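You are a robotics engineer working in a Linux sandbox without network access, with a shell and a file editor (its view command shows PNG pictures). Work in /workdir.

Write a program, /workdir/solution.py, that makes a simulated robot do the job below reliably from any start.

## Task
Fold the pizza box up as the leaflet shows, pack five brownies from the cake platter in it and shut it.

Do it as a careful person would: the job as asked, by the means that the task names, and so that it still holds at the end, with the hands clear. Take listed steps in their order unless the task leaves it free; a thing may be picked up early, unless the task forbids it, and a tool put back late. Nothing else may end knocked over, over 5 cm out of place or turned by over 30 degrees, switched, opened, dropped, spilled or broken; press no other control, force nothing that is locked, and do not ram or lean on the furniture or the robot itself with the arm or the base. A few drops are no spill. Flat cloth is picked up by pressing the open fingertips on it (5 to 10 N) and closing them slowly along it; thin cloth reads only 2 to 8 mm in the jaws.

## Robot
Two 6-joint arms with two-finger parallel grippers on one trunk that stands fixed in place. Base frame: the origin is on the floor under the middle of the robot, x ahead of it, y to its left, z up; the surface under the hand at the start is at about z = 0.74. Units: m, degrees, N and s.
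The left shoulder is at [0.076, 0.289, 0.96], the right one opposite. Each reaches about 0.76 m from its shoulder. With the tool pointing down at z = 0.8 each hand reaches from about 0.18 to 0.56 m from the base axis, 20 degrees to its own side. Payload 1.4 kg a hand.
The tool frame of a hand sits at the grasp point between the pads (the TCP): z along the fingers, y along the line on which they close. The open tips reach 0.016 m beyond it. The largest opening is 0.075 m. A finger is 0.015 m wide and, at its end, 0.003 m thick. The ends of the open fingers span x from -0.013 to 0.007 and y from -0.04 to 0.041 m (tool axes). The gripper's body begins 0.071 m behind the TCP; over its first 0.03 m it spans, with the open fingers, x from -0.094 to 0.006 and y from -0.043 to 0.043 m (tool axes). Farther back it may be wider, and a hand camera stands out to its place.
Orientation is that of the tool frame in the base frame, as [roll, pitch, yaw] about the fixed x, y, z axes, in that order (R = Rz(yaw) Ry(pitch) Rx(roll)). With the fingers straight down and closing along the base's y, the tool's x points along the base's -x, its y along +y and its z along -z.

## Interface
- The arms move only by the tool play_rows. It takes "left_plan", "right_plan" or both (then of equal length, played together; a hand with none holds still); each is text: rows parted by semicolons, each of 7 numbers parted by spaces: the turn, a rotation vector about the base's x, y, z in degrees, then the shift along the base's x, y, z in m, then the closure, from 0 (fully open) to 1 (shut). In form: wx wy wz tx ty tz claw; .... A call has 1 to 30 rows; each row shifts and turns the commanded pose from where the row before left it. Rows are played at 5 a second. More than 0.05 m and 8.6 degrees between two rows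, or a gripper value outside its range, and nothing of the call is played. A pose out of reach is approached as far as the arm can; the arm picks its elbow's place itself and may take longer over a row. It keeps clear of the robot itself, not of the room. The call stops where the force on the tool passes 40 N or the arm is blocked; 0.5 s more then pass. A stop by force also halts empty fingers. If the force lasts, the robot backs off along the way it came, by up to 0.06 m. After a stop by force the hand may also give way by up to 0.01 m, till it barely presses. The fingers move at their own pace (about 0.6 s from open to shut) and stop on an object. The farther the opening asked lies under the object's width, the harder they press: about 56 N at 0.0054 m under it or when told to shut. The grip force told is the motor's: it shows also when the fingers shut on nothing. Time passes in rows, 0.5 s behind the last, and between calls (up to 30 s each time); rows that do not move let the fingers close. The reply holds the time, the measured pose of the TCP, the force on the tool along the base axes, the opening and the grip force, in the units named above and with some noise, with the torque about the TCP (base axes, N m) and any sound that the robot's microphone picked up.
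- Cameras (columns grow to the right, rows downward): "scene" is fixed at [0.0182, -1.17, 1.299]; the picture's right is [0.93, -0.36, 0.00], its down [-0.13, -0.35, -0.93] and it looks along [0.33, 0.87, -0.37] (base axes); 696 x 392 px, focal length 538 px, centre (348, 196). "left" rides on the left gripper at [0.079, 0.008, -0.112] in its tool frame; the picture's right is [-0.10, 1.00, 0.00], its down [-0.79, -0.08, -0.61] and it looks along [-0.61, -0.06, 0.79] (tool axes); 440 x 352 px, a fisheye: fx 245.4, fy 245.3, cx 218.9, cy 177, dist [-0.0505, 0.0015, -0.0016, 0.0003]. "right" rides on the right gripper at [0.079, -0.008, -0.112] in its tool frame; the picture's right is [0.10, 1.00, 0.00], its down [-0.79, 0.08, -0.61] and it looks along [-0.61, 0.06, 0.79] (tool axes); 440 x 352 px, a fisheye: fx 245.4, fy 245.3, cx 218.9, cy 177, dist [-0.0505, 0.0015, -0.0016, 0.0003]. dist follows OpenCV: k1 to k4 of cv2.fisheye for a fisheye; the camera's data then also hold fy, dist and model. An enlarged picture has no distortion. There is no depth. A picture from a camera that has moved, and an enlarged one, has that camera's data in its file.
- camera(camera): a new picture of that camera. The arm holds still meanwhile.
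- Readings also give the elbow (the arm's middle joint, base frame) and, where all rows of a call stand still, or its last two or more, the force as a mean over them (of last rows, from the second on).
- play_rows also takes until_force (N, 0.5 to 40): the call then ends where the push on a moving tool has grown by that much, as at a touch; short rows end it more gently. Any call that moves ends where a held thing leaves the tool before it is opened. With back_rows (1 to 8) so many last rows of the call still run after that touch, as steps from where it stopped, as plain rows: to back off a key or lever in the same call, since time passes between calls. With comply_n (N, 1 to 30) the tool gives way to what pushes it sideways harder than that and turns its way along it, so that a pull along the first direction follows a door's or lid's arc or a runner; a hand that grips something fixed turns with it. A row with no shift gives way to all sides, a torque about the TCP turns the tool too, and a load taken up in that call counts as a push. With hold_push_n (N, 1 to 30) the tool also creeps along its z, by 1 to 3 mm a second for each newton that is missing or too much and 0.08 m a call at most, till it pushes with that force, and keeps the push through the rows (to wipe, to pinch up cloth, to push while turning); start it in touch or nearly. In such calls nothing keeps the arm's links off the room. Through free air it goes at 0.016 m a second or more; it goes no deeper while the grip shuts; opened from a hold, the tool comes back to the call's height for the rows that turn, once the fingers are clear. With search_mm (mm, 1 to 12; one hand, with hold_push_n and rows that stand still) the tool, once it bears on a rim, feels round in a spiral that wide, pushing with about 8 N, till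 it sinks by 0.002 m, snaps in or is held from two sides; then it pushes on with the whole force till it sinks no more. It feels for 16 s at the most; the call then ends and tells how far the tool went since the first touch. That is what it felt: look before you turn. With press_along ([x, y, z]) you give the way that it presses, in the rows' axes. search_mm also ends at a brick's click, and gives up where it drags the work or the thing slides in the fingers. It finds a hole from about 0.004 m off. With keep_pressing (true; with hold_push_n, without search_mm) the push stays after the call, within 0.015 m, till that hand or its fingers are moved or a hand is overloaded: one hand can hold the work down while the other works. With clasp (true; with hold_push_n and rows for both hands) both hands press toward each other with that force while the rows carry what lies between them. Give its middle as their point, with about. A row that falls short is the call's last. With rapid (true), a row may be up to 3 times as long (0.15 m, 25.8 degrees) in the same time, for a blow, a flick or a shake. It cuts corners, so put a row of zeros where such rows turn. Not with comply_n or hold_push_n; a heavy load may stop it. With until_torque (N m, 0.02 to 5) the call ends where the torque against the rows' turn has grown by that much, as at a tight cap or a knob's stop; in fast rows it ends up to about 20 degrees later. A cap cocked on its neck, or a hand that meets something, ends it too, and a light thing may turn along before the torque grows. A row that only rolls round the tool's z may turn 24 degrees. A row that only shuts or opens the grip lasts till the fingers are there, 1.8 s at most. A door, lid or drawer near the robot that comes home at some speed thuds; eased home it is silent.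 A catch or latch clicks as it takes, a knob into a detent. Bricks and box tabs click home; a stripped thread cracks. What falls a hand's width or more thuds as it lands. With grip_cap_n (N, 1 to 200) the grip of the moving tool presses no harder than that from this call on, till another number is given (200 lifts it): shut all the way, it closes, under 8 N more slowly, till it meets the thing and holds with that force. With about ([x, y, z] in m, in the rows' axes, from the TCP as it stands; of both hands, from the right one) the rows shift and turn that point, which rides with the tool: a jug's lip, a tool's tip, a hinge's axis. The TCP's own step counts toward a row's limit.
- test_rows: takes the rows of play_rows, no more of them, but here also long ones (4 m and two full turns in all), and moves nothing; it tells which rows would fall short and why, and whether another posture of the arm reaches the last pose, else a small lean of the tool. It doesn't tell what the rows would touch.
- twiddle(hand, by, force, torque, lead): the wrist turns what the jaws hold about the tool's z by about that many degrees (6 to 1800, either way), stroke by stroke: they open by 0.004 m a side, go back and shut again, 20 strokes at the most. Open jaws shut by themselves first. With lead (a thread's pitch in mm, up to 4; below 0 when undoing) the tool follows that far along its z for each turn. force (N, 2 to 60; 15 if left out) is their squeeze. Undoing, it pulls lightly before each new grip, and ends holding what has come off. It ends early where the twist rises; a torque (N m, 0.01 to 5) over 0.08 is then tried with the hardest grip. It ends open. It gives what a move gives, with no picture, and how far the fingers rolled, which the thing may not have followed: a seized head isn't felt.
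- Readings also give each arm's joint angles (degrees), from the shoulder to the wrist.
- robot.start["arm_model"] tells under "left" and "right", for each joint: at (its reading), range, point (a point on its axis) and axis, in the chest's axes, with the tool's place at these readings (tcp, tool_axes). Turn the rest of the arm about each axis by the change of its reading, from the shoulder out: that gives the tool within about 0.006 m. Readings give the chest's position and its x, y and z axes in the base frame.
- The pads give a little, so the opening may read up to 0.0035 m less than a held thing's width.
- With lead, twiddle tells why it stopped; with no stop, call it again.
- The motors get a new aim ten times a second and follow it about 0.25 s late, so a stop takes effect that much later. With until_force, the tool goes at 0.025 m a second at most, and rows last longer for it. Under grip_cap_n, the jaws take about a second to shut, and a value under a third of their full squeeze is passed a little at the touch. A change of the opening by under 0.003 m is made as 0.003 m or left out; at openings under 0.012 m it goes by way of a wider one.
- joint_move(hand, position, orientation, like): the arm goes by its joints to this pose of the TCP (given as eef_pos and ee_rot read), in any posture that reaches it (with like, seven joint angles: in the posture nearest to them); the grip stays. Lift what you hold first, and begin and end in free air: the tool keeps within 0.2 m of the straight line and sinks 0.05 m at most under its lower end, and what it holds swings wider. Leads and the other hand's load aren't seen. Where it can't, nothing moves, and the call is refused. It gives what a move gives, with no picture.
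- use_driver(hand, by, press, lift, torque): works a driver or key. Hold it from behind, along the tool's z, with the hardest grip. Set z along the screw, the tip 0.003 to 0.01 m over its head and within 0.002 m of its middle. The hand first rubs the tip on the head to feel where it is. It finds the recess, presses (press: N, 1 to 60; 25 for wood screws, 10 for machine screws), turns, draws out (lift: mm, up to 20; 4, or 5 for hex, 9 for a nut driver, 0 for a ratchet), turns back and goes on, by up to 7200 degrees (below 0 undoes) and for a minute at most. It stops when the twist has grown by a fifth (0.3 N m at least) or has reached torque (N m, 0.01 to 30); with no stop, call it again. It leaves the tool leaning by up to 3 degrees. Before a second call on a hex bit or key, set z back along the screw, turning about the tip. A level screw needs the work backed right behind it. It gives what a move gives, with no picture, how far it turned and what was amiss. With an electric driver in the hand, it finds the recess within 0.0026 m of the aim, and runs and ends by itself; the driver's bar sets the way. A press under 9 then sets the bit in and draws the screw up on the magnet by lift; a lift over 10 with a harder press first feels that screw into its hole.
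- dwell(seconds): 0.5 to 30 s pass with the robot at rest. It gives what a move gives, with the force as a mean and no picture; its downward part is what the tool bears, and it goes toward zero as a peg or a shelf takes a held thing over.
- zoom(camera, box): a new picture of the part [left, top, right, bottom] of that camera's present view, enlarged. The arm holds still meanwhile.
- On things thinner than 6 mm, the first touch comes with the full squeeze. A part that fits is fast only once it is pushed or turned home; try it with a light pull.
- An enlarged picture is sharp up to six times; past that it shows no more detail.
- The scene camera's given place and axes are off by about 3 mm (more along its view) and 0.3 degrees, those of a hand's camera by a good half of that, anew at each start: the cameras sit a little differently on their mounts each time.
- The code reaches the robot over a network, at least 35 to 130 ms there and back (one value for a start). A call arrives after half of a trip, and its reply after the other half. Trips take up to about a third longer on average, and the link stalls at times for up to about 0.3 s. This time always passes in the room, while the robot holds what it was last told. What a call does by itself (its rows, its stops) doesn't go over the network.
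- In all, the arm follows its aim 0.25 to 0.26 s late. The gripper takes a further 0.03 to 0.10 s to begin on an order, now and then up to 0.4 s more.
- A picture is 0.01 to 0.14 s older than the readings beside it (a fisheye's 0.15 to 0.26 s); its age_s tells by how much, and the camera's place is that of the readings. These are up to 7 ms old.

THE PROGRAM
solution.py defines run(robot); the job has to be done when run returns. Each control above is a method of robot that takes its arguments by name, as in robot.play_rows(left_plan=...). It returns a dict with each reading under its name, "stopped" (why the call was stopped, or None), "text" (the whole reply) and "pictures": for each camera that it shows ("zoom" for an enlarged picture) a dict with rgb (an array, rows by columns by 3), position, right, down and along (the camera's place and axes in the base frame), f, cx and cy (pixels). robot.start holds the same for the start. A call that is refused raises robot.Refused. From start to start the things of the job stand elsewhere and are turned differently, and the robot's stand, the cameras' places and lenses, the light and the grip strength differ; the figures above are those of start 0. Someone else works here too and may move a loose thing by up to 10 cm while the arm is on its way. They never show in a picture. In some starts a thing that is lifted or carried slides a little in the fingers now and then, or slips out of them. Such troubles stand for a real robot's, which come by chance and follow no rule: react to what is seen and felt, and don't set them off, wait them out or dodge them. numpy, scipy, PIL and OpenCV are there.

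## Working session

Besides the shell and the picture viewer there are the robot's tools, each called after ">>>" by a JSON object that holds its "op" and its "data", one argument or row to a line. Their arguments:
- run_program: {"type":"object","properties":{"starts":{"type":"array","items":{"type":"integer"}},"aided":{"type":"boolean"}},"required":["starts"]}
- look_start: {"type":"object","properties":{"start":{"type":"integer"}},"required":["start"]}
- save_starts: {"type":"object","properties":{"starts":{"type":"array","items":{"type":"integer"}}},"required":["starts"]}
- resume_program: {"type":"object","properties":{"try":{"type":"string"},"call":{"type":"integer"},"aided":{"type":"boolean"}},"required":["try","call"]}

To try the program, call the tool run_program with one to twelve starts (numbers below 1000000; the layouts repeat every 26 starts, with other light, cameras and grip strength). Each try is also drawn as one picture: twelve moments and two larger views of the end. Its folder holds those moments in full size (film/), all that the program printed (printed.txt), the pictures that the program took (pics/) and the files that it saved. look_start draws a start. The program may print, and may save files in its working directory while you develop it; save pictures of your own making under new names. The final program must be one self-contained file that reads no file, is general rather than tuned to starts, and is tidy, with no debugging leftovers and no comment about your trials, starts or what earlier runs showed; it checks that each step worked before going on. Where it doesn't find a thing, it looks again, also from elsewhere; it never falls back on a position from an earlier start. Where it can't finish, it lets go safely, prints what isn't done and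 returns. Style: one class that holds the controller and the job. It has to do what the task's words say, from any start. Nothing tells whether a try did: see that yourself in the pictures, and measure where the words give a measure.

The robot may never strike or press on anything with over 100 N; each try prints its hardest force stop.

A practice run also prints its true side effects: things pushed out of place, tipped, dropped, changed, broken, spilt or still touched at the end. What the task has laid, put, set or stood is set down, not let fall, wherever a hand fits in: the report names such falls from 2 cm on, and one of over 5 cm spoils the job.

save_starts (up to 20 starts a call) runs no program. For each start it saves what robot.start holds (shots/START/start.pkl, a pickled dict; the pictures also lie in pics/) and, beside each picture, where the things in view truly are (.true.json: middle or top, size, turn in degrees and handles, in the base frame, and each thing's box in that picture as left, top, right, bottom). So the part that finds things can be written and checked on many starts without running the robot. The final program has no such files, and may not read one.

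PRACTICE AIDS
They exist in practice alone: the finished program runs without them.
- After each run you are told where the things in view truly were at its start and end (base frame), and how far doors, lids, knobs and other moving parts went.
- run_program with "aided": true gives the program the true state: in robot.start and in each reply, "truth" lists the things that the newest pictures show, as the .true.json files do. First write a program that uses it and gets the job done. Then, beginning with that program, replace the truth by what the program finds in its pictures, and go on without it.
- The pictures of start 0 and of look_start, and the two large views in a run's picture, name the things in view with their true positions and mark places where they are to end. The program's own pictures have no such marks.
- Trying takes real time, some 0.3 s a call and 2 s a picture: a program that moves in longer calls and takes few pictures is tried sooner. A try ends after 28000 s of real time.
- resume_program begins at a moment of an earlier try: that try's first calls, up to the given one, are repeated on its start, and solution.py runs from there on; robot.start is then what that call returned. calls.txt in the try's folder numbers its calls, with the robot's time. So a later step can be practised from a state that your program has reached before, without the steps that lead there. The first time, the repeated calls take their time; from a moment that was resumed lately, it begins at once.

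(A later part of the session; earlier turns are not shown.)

```bash
cd /workdir && ls && ls src dev && wc -l src/* && cat /tmp/e.py
```

```text
dev
pics
runs
shots
solution.py
src
start0
dev:
cal1.pkl
cal1.py
cal2.py
cal20.pkl
cal3.py
exp0.py
fake.py
flap.py
kin0.py
ko.py
leaflet.png
lg.sh
lib0.py
lib1.py
lib2.py
mk.sh
mont.py
old
pinch0.py
show.py
snap.py
stitch.py
strokes.py
top.png
vis0.py
wrap.py

src:
a_head.py
b_see.py
c_move.py
d_job.py
e_two.py
f_wall.py
g_lid.py
  310 src/a_head.py
  233 src/b_see.py
  183 src/c_move.py
  182 src/d_job.py
  160 src/e_two.py
   58 src/f_wall.py
  133 src/g_lid.py
 1259 total
def truth(j,*names,sp=1.5):
    for h in names or HINGES: j.expect(h,j.robot.ang.get(h,0),sp)
def need(j,h,lo):
    j.mark(h)
    if j.robot.ang.get(h,0)<lo and not os.path.exists('/tmp/dry/on'): raise GiveUp(h)
def steps(j):
    truth(j)
    j.carry_box(vec(0.365,0.08,0))
    for e in ('far','near'): j.squeeze(e+' back ear',0); j.mark(e)
    j.observe('right',j.snap('right')); need(j,'near back ear',82)
    j.raise_lid(); j.mark('raised')
    if j.robot.ang['lid']>22: raise GiveUp('lid')
    for h,a,b in (('far wing',50,60),('near wing',32,60),('flap',25,80)):
        j.twist(h,a); j.squeeze(h,b); j.observe('right',j.snap('right')); j.mark(h)
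def run(robot): main(robot,steps,'048')
```

```bash
cd /workdir && cat src/a_head.py src/b_see.py
```

```text
"""Fold a pizza box from its flat blank, pack five brownies in it and shut it.

Frames: "base" is the robot's frame. The "box" frame sits on the table under the middle of the box's floor,
with X across the box (away from the robot), Y toward its front wall and Z up. Lengths are in m, forces in N,
angles in degrees except in the arm's joints and in the estimator's state, which are in radians.
"""
import re
from collections import namedtuple
from functools import partial
from itertools import product

import cv2
import numpy as np
from scipy.ndimage import map_coordinates
from scipy.spatial.transform import Rotation

HANDS = ('left', 'right')
OTHER = {'left': 'right', 'right': 'left'}
X, Y, Z = np.eye(3)
TABLE = 0.74
CARD = 0.003
OPEN = 0.075
TIP = np.array([-0.001, 0, 0.016])      # between the fingers' ends, in the tool frame
NONE = np.zeros(3)


# ---------------------------------------------------------------- rotations

def vec(*values):
    return np.array(values, float)


def spin(rotvec):
    """Rotation matrix of a rotation vector in radians. Like the functions of the arms, it also takes stacks."""
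    rotvec = np.asarray(rotvec, float)
    return Rotation.from_rotvec(rotvec.reshape(-1, 3)).as_matrix().reshape(*rotvec.shape, 3)


def turn(axis, degrees):
    return spin(np.radians(degrees)[..., None] * axis)


def apply(matrix, vector):
    return (matrix @ vector[..., None])[..., 0]


def undo(matrix):
    return np.swapaxes(matrix, -1, -2)


def rotvec_of(matrix):
    return Rotation.from_matrix(matrix).as_rotvec()


def cos(degrees):
    return np.cos(np.radians(degrees))


def sin(degrees):
    return np.sin(np.radians(degrees))


def attitude(yaw=0, pitch=0, roll=0):
    """Tool pointing down. At yaw 0 it closes along Y, with its camera toward -X; pitch swings the tips to +X."""
    return turn(Z, yaw) @ turn(Y, -pitch) @ turn(X, roll) @ np.diag([-1.0, 1.0, -1.0])


# ---------------------------------------------------------------- the arms

UPPER_ARM, FOREARM, WRIST, ELBOW_BEND = 0.264, 0.25224, 0.074, np.radians(13.76)
WRIST_TO_TCP = vec(0.044, 0, 0.1663)
JOINT_RANGE = np.radians([[-148, 148], [-88, 118], [2, 175], [-88, 88], [-88, 88], [-118, 118]])
STIFFNESS = vec(80, 80, 80, 10, 10, 10)                    # of the motors, N m / rad
BORNE = np.triu(np.ones((6, 6))) * vec(0, 1.5, 1.0, 0.45, 0.4, 0.8)      # the links' masses that each joint bears
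FLEX = 0.07                                                # of the links, as a share of the motors' give
MOST_STRAIN = 0.084                                        # a command farther from the tool counts as a blocked arm
FRICTION_LAG = np.radians([0.2, 0.6, 0.5, 0.3, 0.4, 0.35])
# The robot keeps the commanded hand (these points of it, in the tool frame) away from a ledge of its trunk.
HULL = np.array([[x, side * y, z] for side in (-1, 1) for x, y, z in (
    (0.004, 0.04, 0.012), (0.004, 0.05, -0.03), (-0.035, 0.054, -0.029), (-0.093, 0.06, -0.063), (0.004, 0.061, -0.058),
    (-0.092, 0.023, -0.095), (0.004, 0.035, -0.104), (0.042, 0.003, -0.135), (0.097, 0.002, -0.124), (-0.052, 0.036, -0.203))])
LEDGE = vec(0, 0, 0.8295), vec(0.144, 1, 0.0255)           # its middle and half size
LEDGE_GAP = 0.024
CORNERS = np.array([corner for corner in product((-1, 0, 1), repeat=3) if corner.count(0) < 2])


# Middles and half sizes of the boxes round a hand, in its tool frame, that the other arm is kept out of.
BULK = (np.array([[-0.0365, 0, -0.039], [-0.045, 0, -0.1325], [0.0625, 0, -0.1325]]),
        np.array([[0.0485, 0.024, 0.051], [0.055, 0.055, 0.0525], [0.0525, 0.015, 0.0275]]))


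def outside(points, middle, half):
    """How far points are from a box."""
    x, y, z = (np.abs(points[..., k] - middle[..., k]) - half[..., k] for k in range(3))
    return np.sqrt(sum(np.maximum(part, 0) ** 2 for part in (x, y, z))) + np.minimum(np.maximum(np.maximum(x, y), z), 0)


def finger_faces(width):
    """The wedge that holds both fingers, in the tool frame: outward normals and their distances."""
    normals = np.array([[0, 0, 1], [1, 0, 0], [-1, 0, 0.6], [0, 1, 0.2], [0, -1, 0.2], [0, 0, -1]])
    lengths = np.linalg.norm(normals, axis=1)
    return normals / lengths[:, None], vec(0.016, 0.007, 0.0196, width / 2 + 0.0062, width / 2 + 0.0062, 0.071) / lengths


def forward(root, q):
    """TCP position and orientation, Jacobian, the joints' torque from the arm's weight, and the forearm's ends."""
    q = np.moveaxis(q, -1, 0)[..., None]
    swing = spin(q[0] * Z)
    outward, across, up = swing[..., 0], swing[..., 1], swing[..., 2]
    shoulder = root + 0.02 * outward
    elbow = shoulder + UPPER_ARM * (np.sin(q[1]) * outward + np.cos(q[1]) * Z)
    slope = q[1] + q[2] - ELBOW_BEND
    wrist = elbow + FOREARM * (np.sin(slope) * outward + np.cos(slope) * Z)
    link = swing @ spin((q[1] + q[2] + q[3]) * Y)
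    centre = wrist + WRIST * link[..., 2]
    tool = link @ spin(q[4] * X) @ spin(q[5] * Z)
    tcp = centre + tool @ WRIST_TO_TCP
    points = np.stack([shoulder - 0.02 * outward, shoulder, elbow, wrist, centre, centre], -2)
    axes = np.stack([up, across, across, across, link[..., 0], tool[..., 2]], -2)
    jacobian = undo(np.concatenate([np.cross(axes, tcp[..., None, :] - points), axes], -1))
    middles = np.stack([shoulder, (shoulder + elbow) / 2, (elbow + wrist) / 2, centre, centre, (centre + tcp) / 2], -2)
    moments = BORNE @ middles - BORNE.sum(1)[:, None] * points
    return tcp, tool, jacobian, (np.cross(moments, -9.8 * Z) * axes).sum(-1), points[..., 2:4, :]


def inverse(root, tcp, tool):
    """Joint angles for a TCP pose, and how many m of reach are to spare."""
    x, y, z = np.moveaxis(tcp - tool @ WRIST_TO_TCP - root, -1, 0)
    swing = np.arctan2(y, x)
    local = spin(-swing[..., None] * Z) @ tool
    pitch = np.arctan2(local[..., 0, 2], local[..., 2, 2]) % (2 * np.pi)
    out, up = np.hypot(x, y) - 0.02 - WRIST * np.sin(pitch), z - WRIST * np.cos(pitch)
    bend = np.arccos(np.clip((out ** 2 + up ** 2 - UPPER_ARM ** 2 - FOREARM ** 2) / (2 * UPPER_ARM * FOREARM), -1, 1))
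    shoulder = np.arctan2(out, up) - np.arctan2(FOREARM * np.sin(bend), UPPER_ARM + FOREARM * np.cos(bend))
    elbow = bend + ELBOW_BEND
    q = np.stack([swing, shoulder, elbow, pitch - shoulder - elbow, -np.arcsin(np.clip(local[..., 1, 2], -1, 1)),
                  np.arctan2(local[..., 1, 0], local[..., 1, 1])], -1)
    return q, UPPER_ARM + FOREARM - np.hypot(out, up)


# ---------------------------------------------------------------- the blank

Panel = namedtuple('Panel', 'parent hinge outward outline')


def make_panels():
    """The blank's panels as it lies flat, parents before their children."""
    def both(*half):
        return list(half) + [(-x, y) for x, y in half[::-1]]

    panels = {
        'floor': (None, (0, 0), (0, 1), both((0.0964, 0.1015), (0.0964, -0.1015))),
        'front wall': ('floor', (0, 0.1015), (0, 1), both((0.098, 0.1525), (0.098, 0.1015))),
        'wall top': ('front wall', (0, 0.1525), (0, 1), both((0.094, 0.1593), (0.094, 0.1525))),
        'inner wall': ('wall top', (0, 0.1593), (0, 1), both(
            (0.035, 0.2075), (0.037, 0.2105), (0.07, 0.2105), (0.072, 0.2075), (0.094, 0.2075), (0.094, 0.1593))),
        'back wall': ('floor', (0, -0.1015), (0, -1), both((0.097, -0.1015), (0.097, -0.1525))),
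        'lid': ('back wall', (0, -0.1525), (0, -1), both((0.0935, -0.1525), (0.0935, -0.3457))),
        'flap': ('lid', (0, -0.3457), (0, -1), both((0.088, -0.3457), (0.076, -0.3887))),
    }
    for side, k in (('far', 1), ('near', -1)):
        for name, parent, hinge, outward, outline in (
                ('side', 'floor', (0.0964, 0), (1, 0),
                 [(0.0964, 0.099), (0.148, 0.099), (0.148, -0.099), (0.0964, -0.099)]),
                ('front ear', side + ' side', (0.123, 0.098), (0, 1),
                 [(0.0995, 0.098), (0.0995, 0.1597), (0.136, 0.1597), (0.146, 0.14), (0.146, 0.098)]),
                ('back ear', side + ' side', (0.123, -0.098), (0, -1),
                 [(0.0995, -0.098), (0.0995, -0.157), (0.136, -0.157), (0.146, -0.137), (0.146, -0.098)]),
                ('wing', 'lid', (0.092, -0.265), (1, 0),
                 [(0.092, -0.159), (0.101, -0.1605), (0.109, -0.1655), (0.118, -0.1745), (0.1275, -0.1885),
                  (0.1355, -0.205), (0.1355, -0.322), (0.092, -0.34)])):
            panels[side + ' ' + name] = (parent, (k * hinge[0], hinge[1]), (k * outward[0], outward[1]),
                                         [(k * x, y) for x, y in outline])
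    return {name: Panel(parent, vec(*hinge, 0), vec(*outward, 0), np.c_[outline, np.zeros(len(outline))])
            for name, (parent, hinge, outward, outline) in panels.items()}


def make_rim(spacing=0.005):
    """Points along all the panels' edges: panel number, place, direction along and out of the edge."""
    rim = []
    for number, panel in enumerate(PANELS.values()):
        corners = panel.outline
        sense = np.sign(np.cross(corners, np.roll(corners, -1, 0)).sum())
        for a, b in zip(corners, np.roll(corners, -1, 0)):
            length = np.linalg.norm(b - a)
            count, along = int(length / spacing), (b - a) / length
            rim += [(number, a + (b - a) * (i + 0.5) / count, along, sense * np.cross(along, Z)) for i in range(count)]
    return [np.array(column) for column in zip(*rim)]


def make_stencils():
    """Each panel's shape on a grid of 1 mm, with the flat blank's origin at (400, 400)."""
    stencils = np.zeros((len(PANELS), 800, 800), np.uint8)
    for stencil, panel in zip(stencils, PANELS.values()):
        cv2.fillPoly(stencil, [np.round(panel.outline[:, :2] * 1000 + 400).astype(np.int32)], 1)
    return stencils.astype(bool)


def hangs_on(name, hinge):
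    return name is not None and (name == hinge or hangs_on(PANELS[name].parent, hinge))


PANELS = make_panels()
NAMES = list(PANELS)
HINGES = NAMES[1:]
MOVED_BY = np.array([[hangs_on(name, hinge) for hinge in HINGES] for name in NAMES])
RIM_PANEL, RIM_POINT, RIM_ALONG, RIM_OUT = make_rim()
STENCILS = make_stencils()


def fold_blank(angles):
    """Rotation and shift that take each panel from the flat blank into the box frame, for hinge angles in rad."""
    turns, shifts = [np.eye(3)], [CARD / 2 * Z]
    for name, angle in zip(HINGES, angles):
        panel = PANELS[name]
        parent = NAMES.index(panel.parent)
        local = spin(angle * np.cross(panel.outward, Z))
        turns.append(turns[parent] @ local)
        shifts.append(shifts[parent] + turns[parent] @ (panel.hinge - local @ panel.hinge))
    return np.array(turns), np.array(shifts)


def cast(shape, origin, rays):
    """How far along each ray the first panel is met, in units of the ray's length; inf where there is none."""
    nearest = np.full(len(rays), np.inf)
    for stencil, rotation, shift in zip(STENCILS, *shape):
        start, way = (origin - shift) @ rotation, rays @ rotation
        reach = -start[2] / np.where(np.abs(way[:, 2]) < 1e-9, 1e-9, way[:, 2])
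        cell = np.clip((start[:2] + reach[:, None] * way[:, :2]) * 1000 + 400.5, 0, 799).astype(int)
        nearest = np.where(stencil[cell[:, 1], cell[:, 0]] & (reach > 0), np.minimum(nearest, reach), nearest)
    return nearest


def outline_from(shape, eye):
    """The edge points that are seen from eye: panel number, place, direction along the edge, and whether the
    surroundings rather than more card lie behind them."""
    turns, shifts = shape[0][RIM_PANEL], shape[1][RIM_PANEL]
    point, along, out = (np.einsum('nij,nj->ni', turns, v) for v in (RIM_POINT, RIM_ALONG, RIM_OUT))
    point, normal = point + shifts, turns[:, :, 2]
    aside = np.cross(along, point - eye)
    aside *= (np.where((aside * out).sum(1) < 0, -1, 1) / np.linalg.norm(aside, axis=1))[:, None]
    distance = np.linalg.norm(point - eye, axis=1)
    margin = (0.001 + distance * 0.012)[:, None] * aside
    outside, inside = (cast(shape, eye, point + k * margin - eye) for k in (1, -1))
    gap = 0.012 / distance
    seen = (outside > 1 + gap) & (inside > 1 - gap) & np.isfinite(inside)
    point = point + CARD / 2 * np.sign((aside * normal).sum(1))[:, None] * normal
    return RIM_PANEL[seen], point[seen], aside[seen], along[seen], np.isinf(outside[seen])


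# ---------------------------------------------------------------- pictures

def project(picture, points):
    """Pixels of points that are given in the axes of a fisheye camera."""
    radius = np.hypot(points[..., 0], points[..., 1]) + 1e-12
    angle = np.arctan2(radius, points[..., 2])
    scale = angle * np.polyval([*picture['dist'][::-1], 1], angle ** 2) / radius
    return np.stack([picture['f'] * points[..., 0] * scale + picture['cx'],
                     picture['fy'] * points[..., 1] * scale + picture['cy']], -1)


def sample(image, pixels):
    return map_coordinates(image, [pixels[..., 1], pixels[..., 0]], order=1, cval=0)


def colour_planes(rgb):
    """Red minus blue, the same as a share of both, and brightness."""
    smooth = cv2.GaussianBlur(rgb.astype(np.float32), (0, 0), 0.7)
    red, blue = smooth[..., 0], smooth[..., 2]
    return red - blue, (red - blue) / (red + blue + 8), smooth.max(2)


def find_edges(planes, pixels, normals, reach):
    """Look along each normal for the step from card to its surroundings: offset, found, and open to view."""
    steps = np.arange(-reach - 3, reach + 3.01, 0.5)
    lines = pixels[:, None] + steps[:, None] * normals[:, None]
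    tint, warmth, light = (sample(plane, lines) for plane in planes)
    drop = tint[:, 4:-8] - tint[:, 8:-4]
    valid = (warmth[:, :-12] > 0.14) & (warmth[:, 12:] < 0.12) & (light[:, 12:] > DARK)
    best = (drop * valid * (1 - 0.3 * np.abs(steps[6:-6]) / reach)).argmax(1)
    rows, inner = np.arange(len(best)), np.clip(best, 1, drop.shape[1] - 2)
    before, peak, after = (drop[rows, inner + k] for k in (-1, 0, 1))
    offset = steps[inner + 6] + 0.5 * np.clip(0.5 * (before - after) / np.minimum(before - 2 * peak + after, -1e-3), -1, 1)
    middle = len(steps) // 2
    clear = (light[:, middle + 6] > DARK) & ((light[:, middle - 6] > DARK) | (warmth[:, middle - 6] > 0.14))
    return offset, valid[rows, inner] & (peak > 10) & (best == inner), clear


def find_fingertip(planes, pixel):
    """Apex of the dark finger that ends near pixel, or None unless it stands out against card all round."""
    left, top = np.round(pixel).astype(int) - 14
    _, warmth, light = (cv2.resize(plane[top:top + 28, left:left + 28], None, fx=4, fy=4) for plane in planes)
    ground, finger = np.median(light[:16]), np.percentile(light[-16:], 10)
    dark = light < (ground + finger) / 2
    if ground < finger + 60 or dark[:16].any() or np.mean(warmth[~dark] > 0.14) < 0.93:
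        return None
    labels = cv2.connectedComponents(dark.astype(np.uint8))[1]
    rows, columns = np.nonzero(labels == np.bincount(labels[dark]).argmax())
    return vec(left + (columns[rows < rows.min() + 4].mean() + 0.5) / 4 - 0.5, top + rows.min() / 4 - 0.5)


DARK = 75

# The estimator's state. Per arm: joint offsets, sag per N m, shift of its root, shift and turn of its camera.
ARM = {'left': slice(0, 21), 'right': slice(21, 42)}
ARM_SPREAD = np.r_[np.radians([2, 2, 2, 4, 3, 3]), 0, 0.002, 0.002, 0.008, 0.008, 0.004, [0.006] * 3, [0.002] * 3, [0.004] * 3]
BOX = slice(42, 45)                 # x, y and yaw of the box frame
FOLDS = slice(45, 59)               # the hinges' angles
WOBBLE = slice(59, 65)              # what the arm's model misses in a single picture
WOBBLE_SPREAD = np.r_[[0.001] * 3, [0.004] * 3]


class GiveUp(Exception):
    """The job cannot be carried on."""


Way = namedtuple('Way', 'tcp tool width wrench')                # a waypoint: true pose, opening, push on the world
Choice = namedtuple('Choice', 'cost hand phases')               # one way to do a step; phases() gives lists of waypoints
Brace = namedtuple('Brace', 'spot tool press')                  # how shut fingers hold the box down, in the box frame


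def stack(ways):
    return Way(*map(np.array, zip(*ways)))


def lifted(way, height):
    """The same pose, so much higher and touching nothing."""
    return way._replace(tcp=way.tcp + height * Z, wrench=0 * way.wrench)


class PizzaBoxJob:
    """Estimates where the box and the hands truly are, moves the soft arms, and does the job."""

    def __init__(self, robot):
        self.robot, self.reading = robot, robot.start
        self.root = {hand: vec(0.06, y, 0) + robot.start['chest position'] for hand, y in zip(HANDS, (0.3, -0.3))}
        self.state = np.zeros(WOBBLE.stop)
        self.state[BOX] = 0.4, 0, 0
        self.spread = np.diag(np.r_[ARM_SPREAD, ARM_SPREAD, 0.2, 0.2, 0.5, [0.003] * len(HINGES), WOBBLE_SPREAD] ** 2)
        self.sighted = set()
        self.lag = {hand: np.zeros(6) for hand in HANDS}
        self.aim, self.command, self.joints, self.bracing = {}, {}, {}, {}
        for hand in HANDS:
            self.rebase(hand, self.width(hand))

    # ------------------------------------------------------------ where things are

    def width(self, hand):
        return self.reading[hand + '_grip_width']

    def read_pose(self, hand):
        return (np.array(self.reading[hand + '_eef_pos']),
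                Rotation.from_euler('xyz', self.reading[hand + '_ee_rot'], degrees=True).as_matrix())

    def true_pose(self, hand, state=None, loaded=False):
        """The TCP's pose in the base frame, with the arm's errors taken out of the reading."""
        errors = (self.state if state is None else state)[ARM[hand]]
        q = inverse(self.root[hand], *self.read_pose(hand))[0]
        jacobian, weight = forward(self.root[hand], q)[2:4]
        q = q + errors[:6] + errors[6:12] * weight
        if loaded:
            q = q + FLEX * jacobian.T @ np.r_[self.reading[hand + '_contact_force'], self.reading[hand + '_ft_torque']] / STIFFNESS
        return forward(self.root[hand] + errors[12:15], q)[:2]

    def box_frame(self, state=None):
        x, y, yaw = (self.state if state is None else state)[BOX]
        return vec(x, y, TABLE), spin(yaw * Z)

    def in_box(self, hand, tip):
        """Where a point of the tool is in the box frame, and the tool's orientation there."""
        tcp, tool = self.true_pose(hand, loaded=True)
        origin, axes = self.box_frame()
        return (tcp + tool @ tip - origin) @ axes, axes.T @ tool

    def angle(self, hinge):
        return np.degrees(self.state[FOLDS][HINGES.index(hinge)])

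    def doubt(self, hinge):
        index = FOLDS.start + HINGES.index(hinge)
        return np.degrees(np.sqrt(self.spread[index, index]))

    def reset(self, index, value, spread):
        """Put a fresh guess in the place of a part of the state."""
        index = np.atleast_1d(np.arange(len(self.state))[index])
        self.state[index] = value
        self.spread[index, :] = self.spread[:, index] = 0
        self.spread[index, index] = np.square(spread)

    def expect(self, hinge, degrees, spread):
        self.reset(FOLDS.start + HINGES.index(hinge), np.radians(degrees), np.radians(spread))

    def disturb(self, shift=0.006, degrees=2):
        """The box has been touched and may have slid by about so much."""
        self.spread[BOX, BOX] += np.diag(vec(shift, shift, np.radians(degrees)) ** 2)
        self.spread[FOLDS, FOLDS] += np.diag(np.radians(1.5 * (self.state[FOLDS] > 0.1)) ** 2)

    def mount(self, hand, picture, state):
        """The camera's place and axes in the tool frame."""
        tcp, tool = self.read_pose(hand)
        errors = state[ARM[hand]]
        axes = tool.T @ np.stack([picture['right'], picture['down'], picture['along']], 1)
        return (picture['position'] - tcp) @ tool + errors[15:18], spin(errors[18:21]) @ axes

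    def eye(self, hand, picture, state):
        """The camera's place and axes in the base frame."""
        tcp, tool = self.true_pose(hand, state, loaded=np.any(self.aim[hand].wrench))
        place, axes = self.mount(hand, picture, state)
        return tcp + tool @ place + state[WOBBLE][:3], spin(state[WOBBLE][3:]) @ tool @ axes

    def eye_in_box(self, hand, picture, state):
        place, axes = self.eye(hand, picture, state)
        origin, box = self.box_frame(state)
        return (place - origin) @ box, box.T @ axes

    def slopes(self, function, state, hand):
        """Derivatives of a function of the state, by the entries that bear on this hand's camera."""
        value = function(state)
        result = np.zeros((len(value), len(state)))
        for index in np.r_[ARM[hand], BOX, WOBBLE]:
            nudged = state.copy()
            nudged[index] += 1e-5
            result[:, index] = (function(nudged) - value) / 1e-5
        return result

    def solve(self, state, slopes, misses, weights):
        """One step of the iterated Kalman filter: the state and spread that explain the misses at state."""
        information = slopes.T @ (slopes * weights[:, None])
        spread = np.linalg.solve(np.eye(len(state)) + self.spread @ information, self.spread)
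        step = spread @ (slopes.T @ (weights * (misses + slopes @ (state - self.state))))
        return self.state + step, (spread + spread.T) / 2

    def learn_fingertips(self, hand, picture):
        """Calibrate the camera's mount on the two fingertips, if both are seen against the card."""
        tips = np.array([[0.0058, side * (self.width(hand) / 2 + 0.002), 0.0148] for side in (-1, 1)])

        def pixels(state):
            place, axes = self.mount(hand, picture, state)
            return project(picture, (tips - place) @ axes).ravel()

        planes = colour_planes(picture['rgb'])
        found = [find_fingertip(planes, pixel) for pixel in pixels(self.state).reshape(2, 2)]
        if all(pixel is not None for pixel in found):
            misses = np.ravel(found) - pixels(self.state)
            if np.abs(misses).max() < 11:
                self.state, self.spread = self.solve(self.state, self.slopes(pixels, self.state, hand), misses,
                                                     1 / vec(2, 1, 2, 1) ** 2)

    def fit(self, hand, picture, state, reaches):
        """Fit the box's outline to a picture, from a first guess: state, spread, share and count of matches."""
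        planes = colour_planes(picture['rgb'])
        spread = self.spread
        for reach in reaches:
            place, axes = self.eye_in_box(hand, picture, state)
            shape = fold_blank(state[FOLDS])
            panel, point, aside, along, bare = outline_from(shape, place)
            panel, point, aside, along = panel[bare], point[bare], aside[bare], along[bare]
            pixel = project(picture, (point - place) @ axes)
            gradient = np.stack([project(picture, (point + 1e-5 * e - place) @ axes) - pixel for e in np.eye(3)], -1) / 1e-5
            normal = np.einsum('nij,nj->ni', gradient, along)[:, ::-1] * [-1, 1]
            normal *= (np.sign(np.einsum('ni,nij,nj->n', normal, gradient, aside)) / np.linalg.norm(normal, axis=1))[:, None]
            offset, found, clear = find_edges(planes, pixel, normal, reach)
            if found.sum() < 12:
                return state, spread, 0, 0
            pull = np.einsum('ni,nij->nj', normal, gradient)[found]
            panel, point, offset = panel[found], point[found], offset[found]

            def pose(trial):
                moved, turned = self.eye_in_box(hand, picture, trial)
                return np.r_[moved, rotvec_of(turned @ axes.T)]

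            slopes = -np.c_[pull, np.cross(point - place, pull)] @ self.slopes(pose, state, hand)
            for number, hinge in enumerate(HINGES):
                rotation, shift = shape[0][number + 1], shape[1][number + 1]
                swing = np.cross(rotation @ np.cross(PANELS[hinge].outward, Z), point - rotation @ PANELS[hinge].hinge - shift)
                slopes[:, FOLDS.start + number] = (pull * swing).sum(1) * MOVED_BY[panel, number]
            better = state
            for _ in range(3):
                left = offset - slopes @ (better - state)
                weights = 1 / (1 + (left / (reach / 4)) ** 2) / max(1.2, reach / 2) ** 2
                better, spread = self.solve(state, slopes, offset, weights)
            state = better
        matches = np.sum(np.abs(left) < 1.5)
        return state, spread, matches / max(np.sum(clear | found), 1), matches

    def from_above(self, hand, picture, height, corner, size, pitch):
        """The picture as laid on a level plane: rows run along the base's x and columns along its y."""
        place, axes = self.eye(hand, picture, self.state)
        rows, columns = np.indices(size)
        points = np.stack([corner[0] + rows * pitch, corner[1] + columns * pitch, np.full(size, TABLE + height)], -1)
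        pixels = project(picture, (points - place) @ axes).astype(np.float32)
        return cv2.remap(picture['rgb'], pixels[..., 0], pixels[..., 1], cv2.INTER_LINEAR)

    def search(self, hand, picture):
        """Guesses of the state, with the box wherever on the table its shape matches the picture best."""
        pitch, corner, half = 0.005, vec(-0.3, -0.85), 90
        _, warmth, light = colour_planes(self.from_above(hand, picture, CARD, corner, (280, 340), pitch))
        evidence = np.where(warmth > 0.13, 1, np.where(light > DARK, -1, 0)).astype(np.float32)
        eye = self.eye_in_box(hand, picture, self.state)[0]
        grid = np.stack([*(np.indices((2 * half + 1,) * 2) - half) * pitch, np.zeros((2 * half + 1,) * 2)], -1)
        shadow = np.isfinite(cast(fold_blank(self.state[FOLDS]), eye, grid.reshape(-1, 3) - eye))
        shadow = shadow.reshape(grid.shape[:2]).astype(np.float32)
        template = 2 * shadow - cv2.dilate(shadow, np.ones((9, 9)))
        guesses = []
        for yaw in range(-60, 61, 4):
            turned = cv2.warpAffine(template, cv2.getRotationMatrix2D((half, half), yaw, 1), template.shape)
            _, score, _, (column, row) = cv2.minMaxLoc(cv2.matchTemplate(evidence, turned, cv2.TM_CCORR))
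            guesses.append((score, *(corner + (vec(row, column) + half) * pitch), np.radians(yaw)))
        return max(guesses)[1:]

    def scan(self, hand, picture, state, hinge):
        """The state with this hinge at the angle whose silhouette agrees best with the picture."""
        _, warmth, light = colour_planes(picture['rgb'])
        place, axes = self.eye_in_box(hand, picture, state)
        index, moved = FOLDS.start + HINGES.index(hinge), MOVED_BY[RIM_PANEL, HINGES.index(hinge)]
        trials = np.repeat(state[None], 41, 0)
        trials[:, index] = np.maximum(self.state[index] + np.radians(self.doubt(hinge)) * np.linspace(-3, 3, 41), 0)
        shapes = [fold_blank(trial[FOLDS]) for trial in trials]
        owner, inset = RIM_PANEL[moved][::2], (RIM_POINT - 0.002 * RIM_OUT)[moved][::2]
        rays = np.concatenate([np.einsum('nij,nj->ni', turns[owner], inset) + shifts[owner] for turns, shifts in shapes]) - place
        pixels = project(picture, rays @ axes)
        evidence = np.where(sample(warmth, pixels) > 0.13, 1, np.where(sample(light, pixels) > DARK, -1, 0))
        scores = vec(*(evidence @ np.isfinite(cast(shape, place, rays)) for shape in shapes))
        return trials[np.argmax(scores - np.linspace(-3, 3, 41) ** 2)]

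    def observe(self, hand, picture):
        """Update the estimate from a picture. Tells whether the box was found in it."""
        self.reset(WOBBLE, 0, WOBBLE_SPREAD)
        kept = self.state.copy(), self.spread.copy()
        for anew in (True,) if hand not in self.sighted else (False, True):
            if anew:
                self.reset(BOX, self.search(hand, picture), vec(0.03, 0.03, 0.1))
            state = self.fit(hand, picture, self.state.copy(), (28, 20, 12, 7) if anew else (14, 8, 5))[0]
            for hinge in HINGES:
                if self.doubt(hinge) > 5:
                    state = self.scan(hand, picture, state, hinge)
            state, spread, share, matches = self.fit(hand, picture, state, (7, 4, 3, 3))
            self.match = share, matches, anew
            if share > 0.6 and matches > 40:
                self.state, self.spread = state, spread
                self.sighted.add(hand)
                return True
        self.state, self.spread = kept
        return False
```

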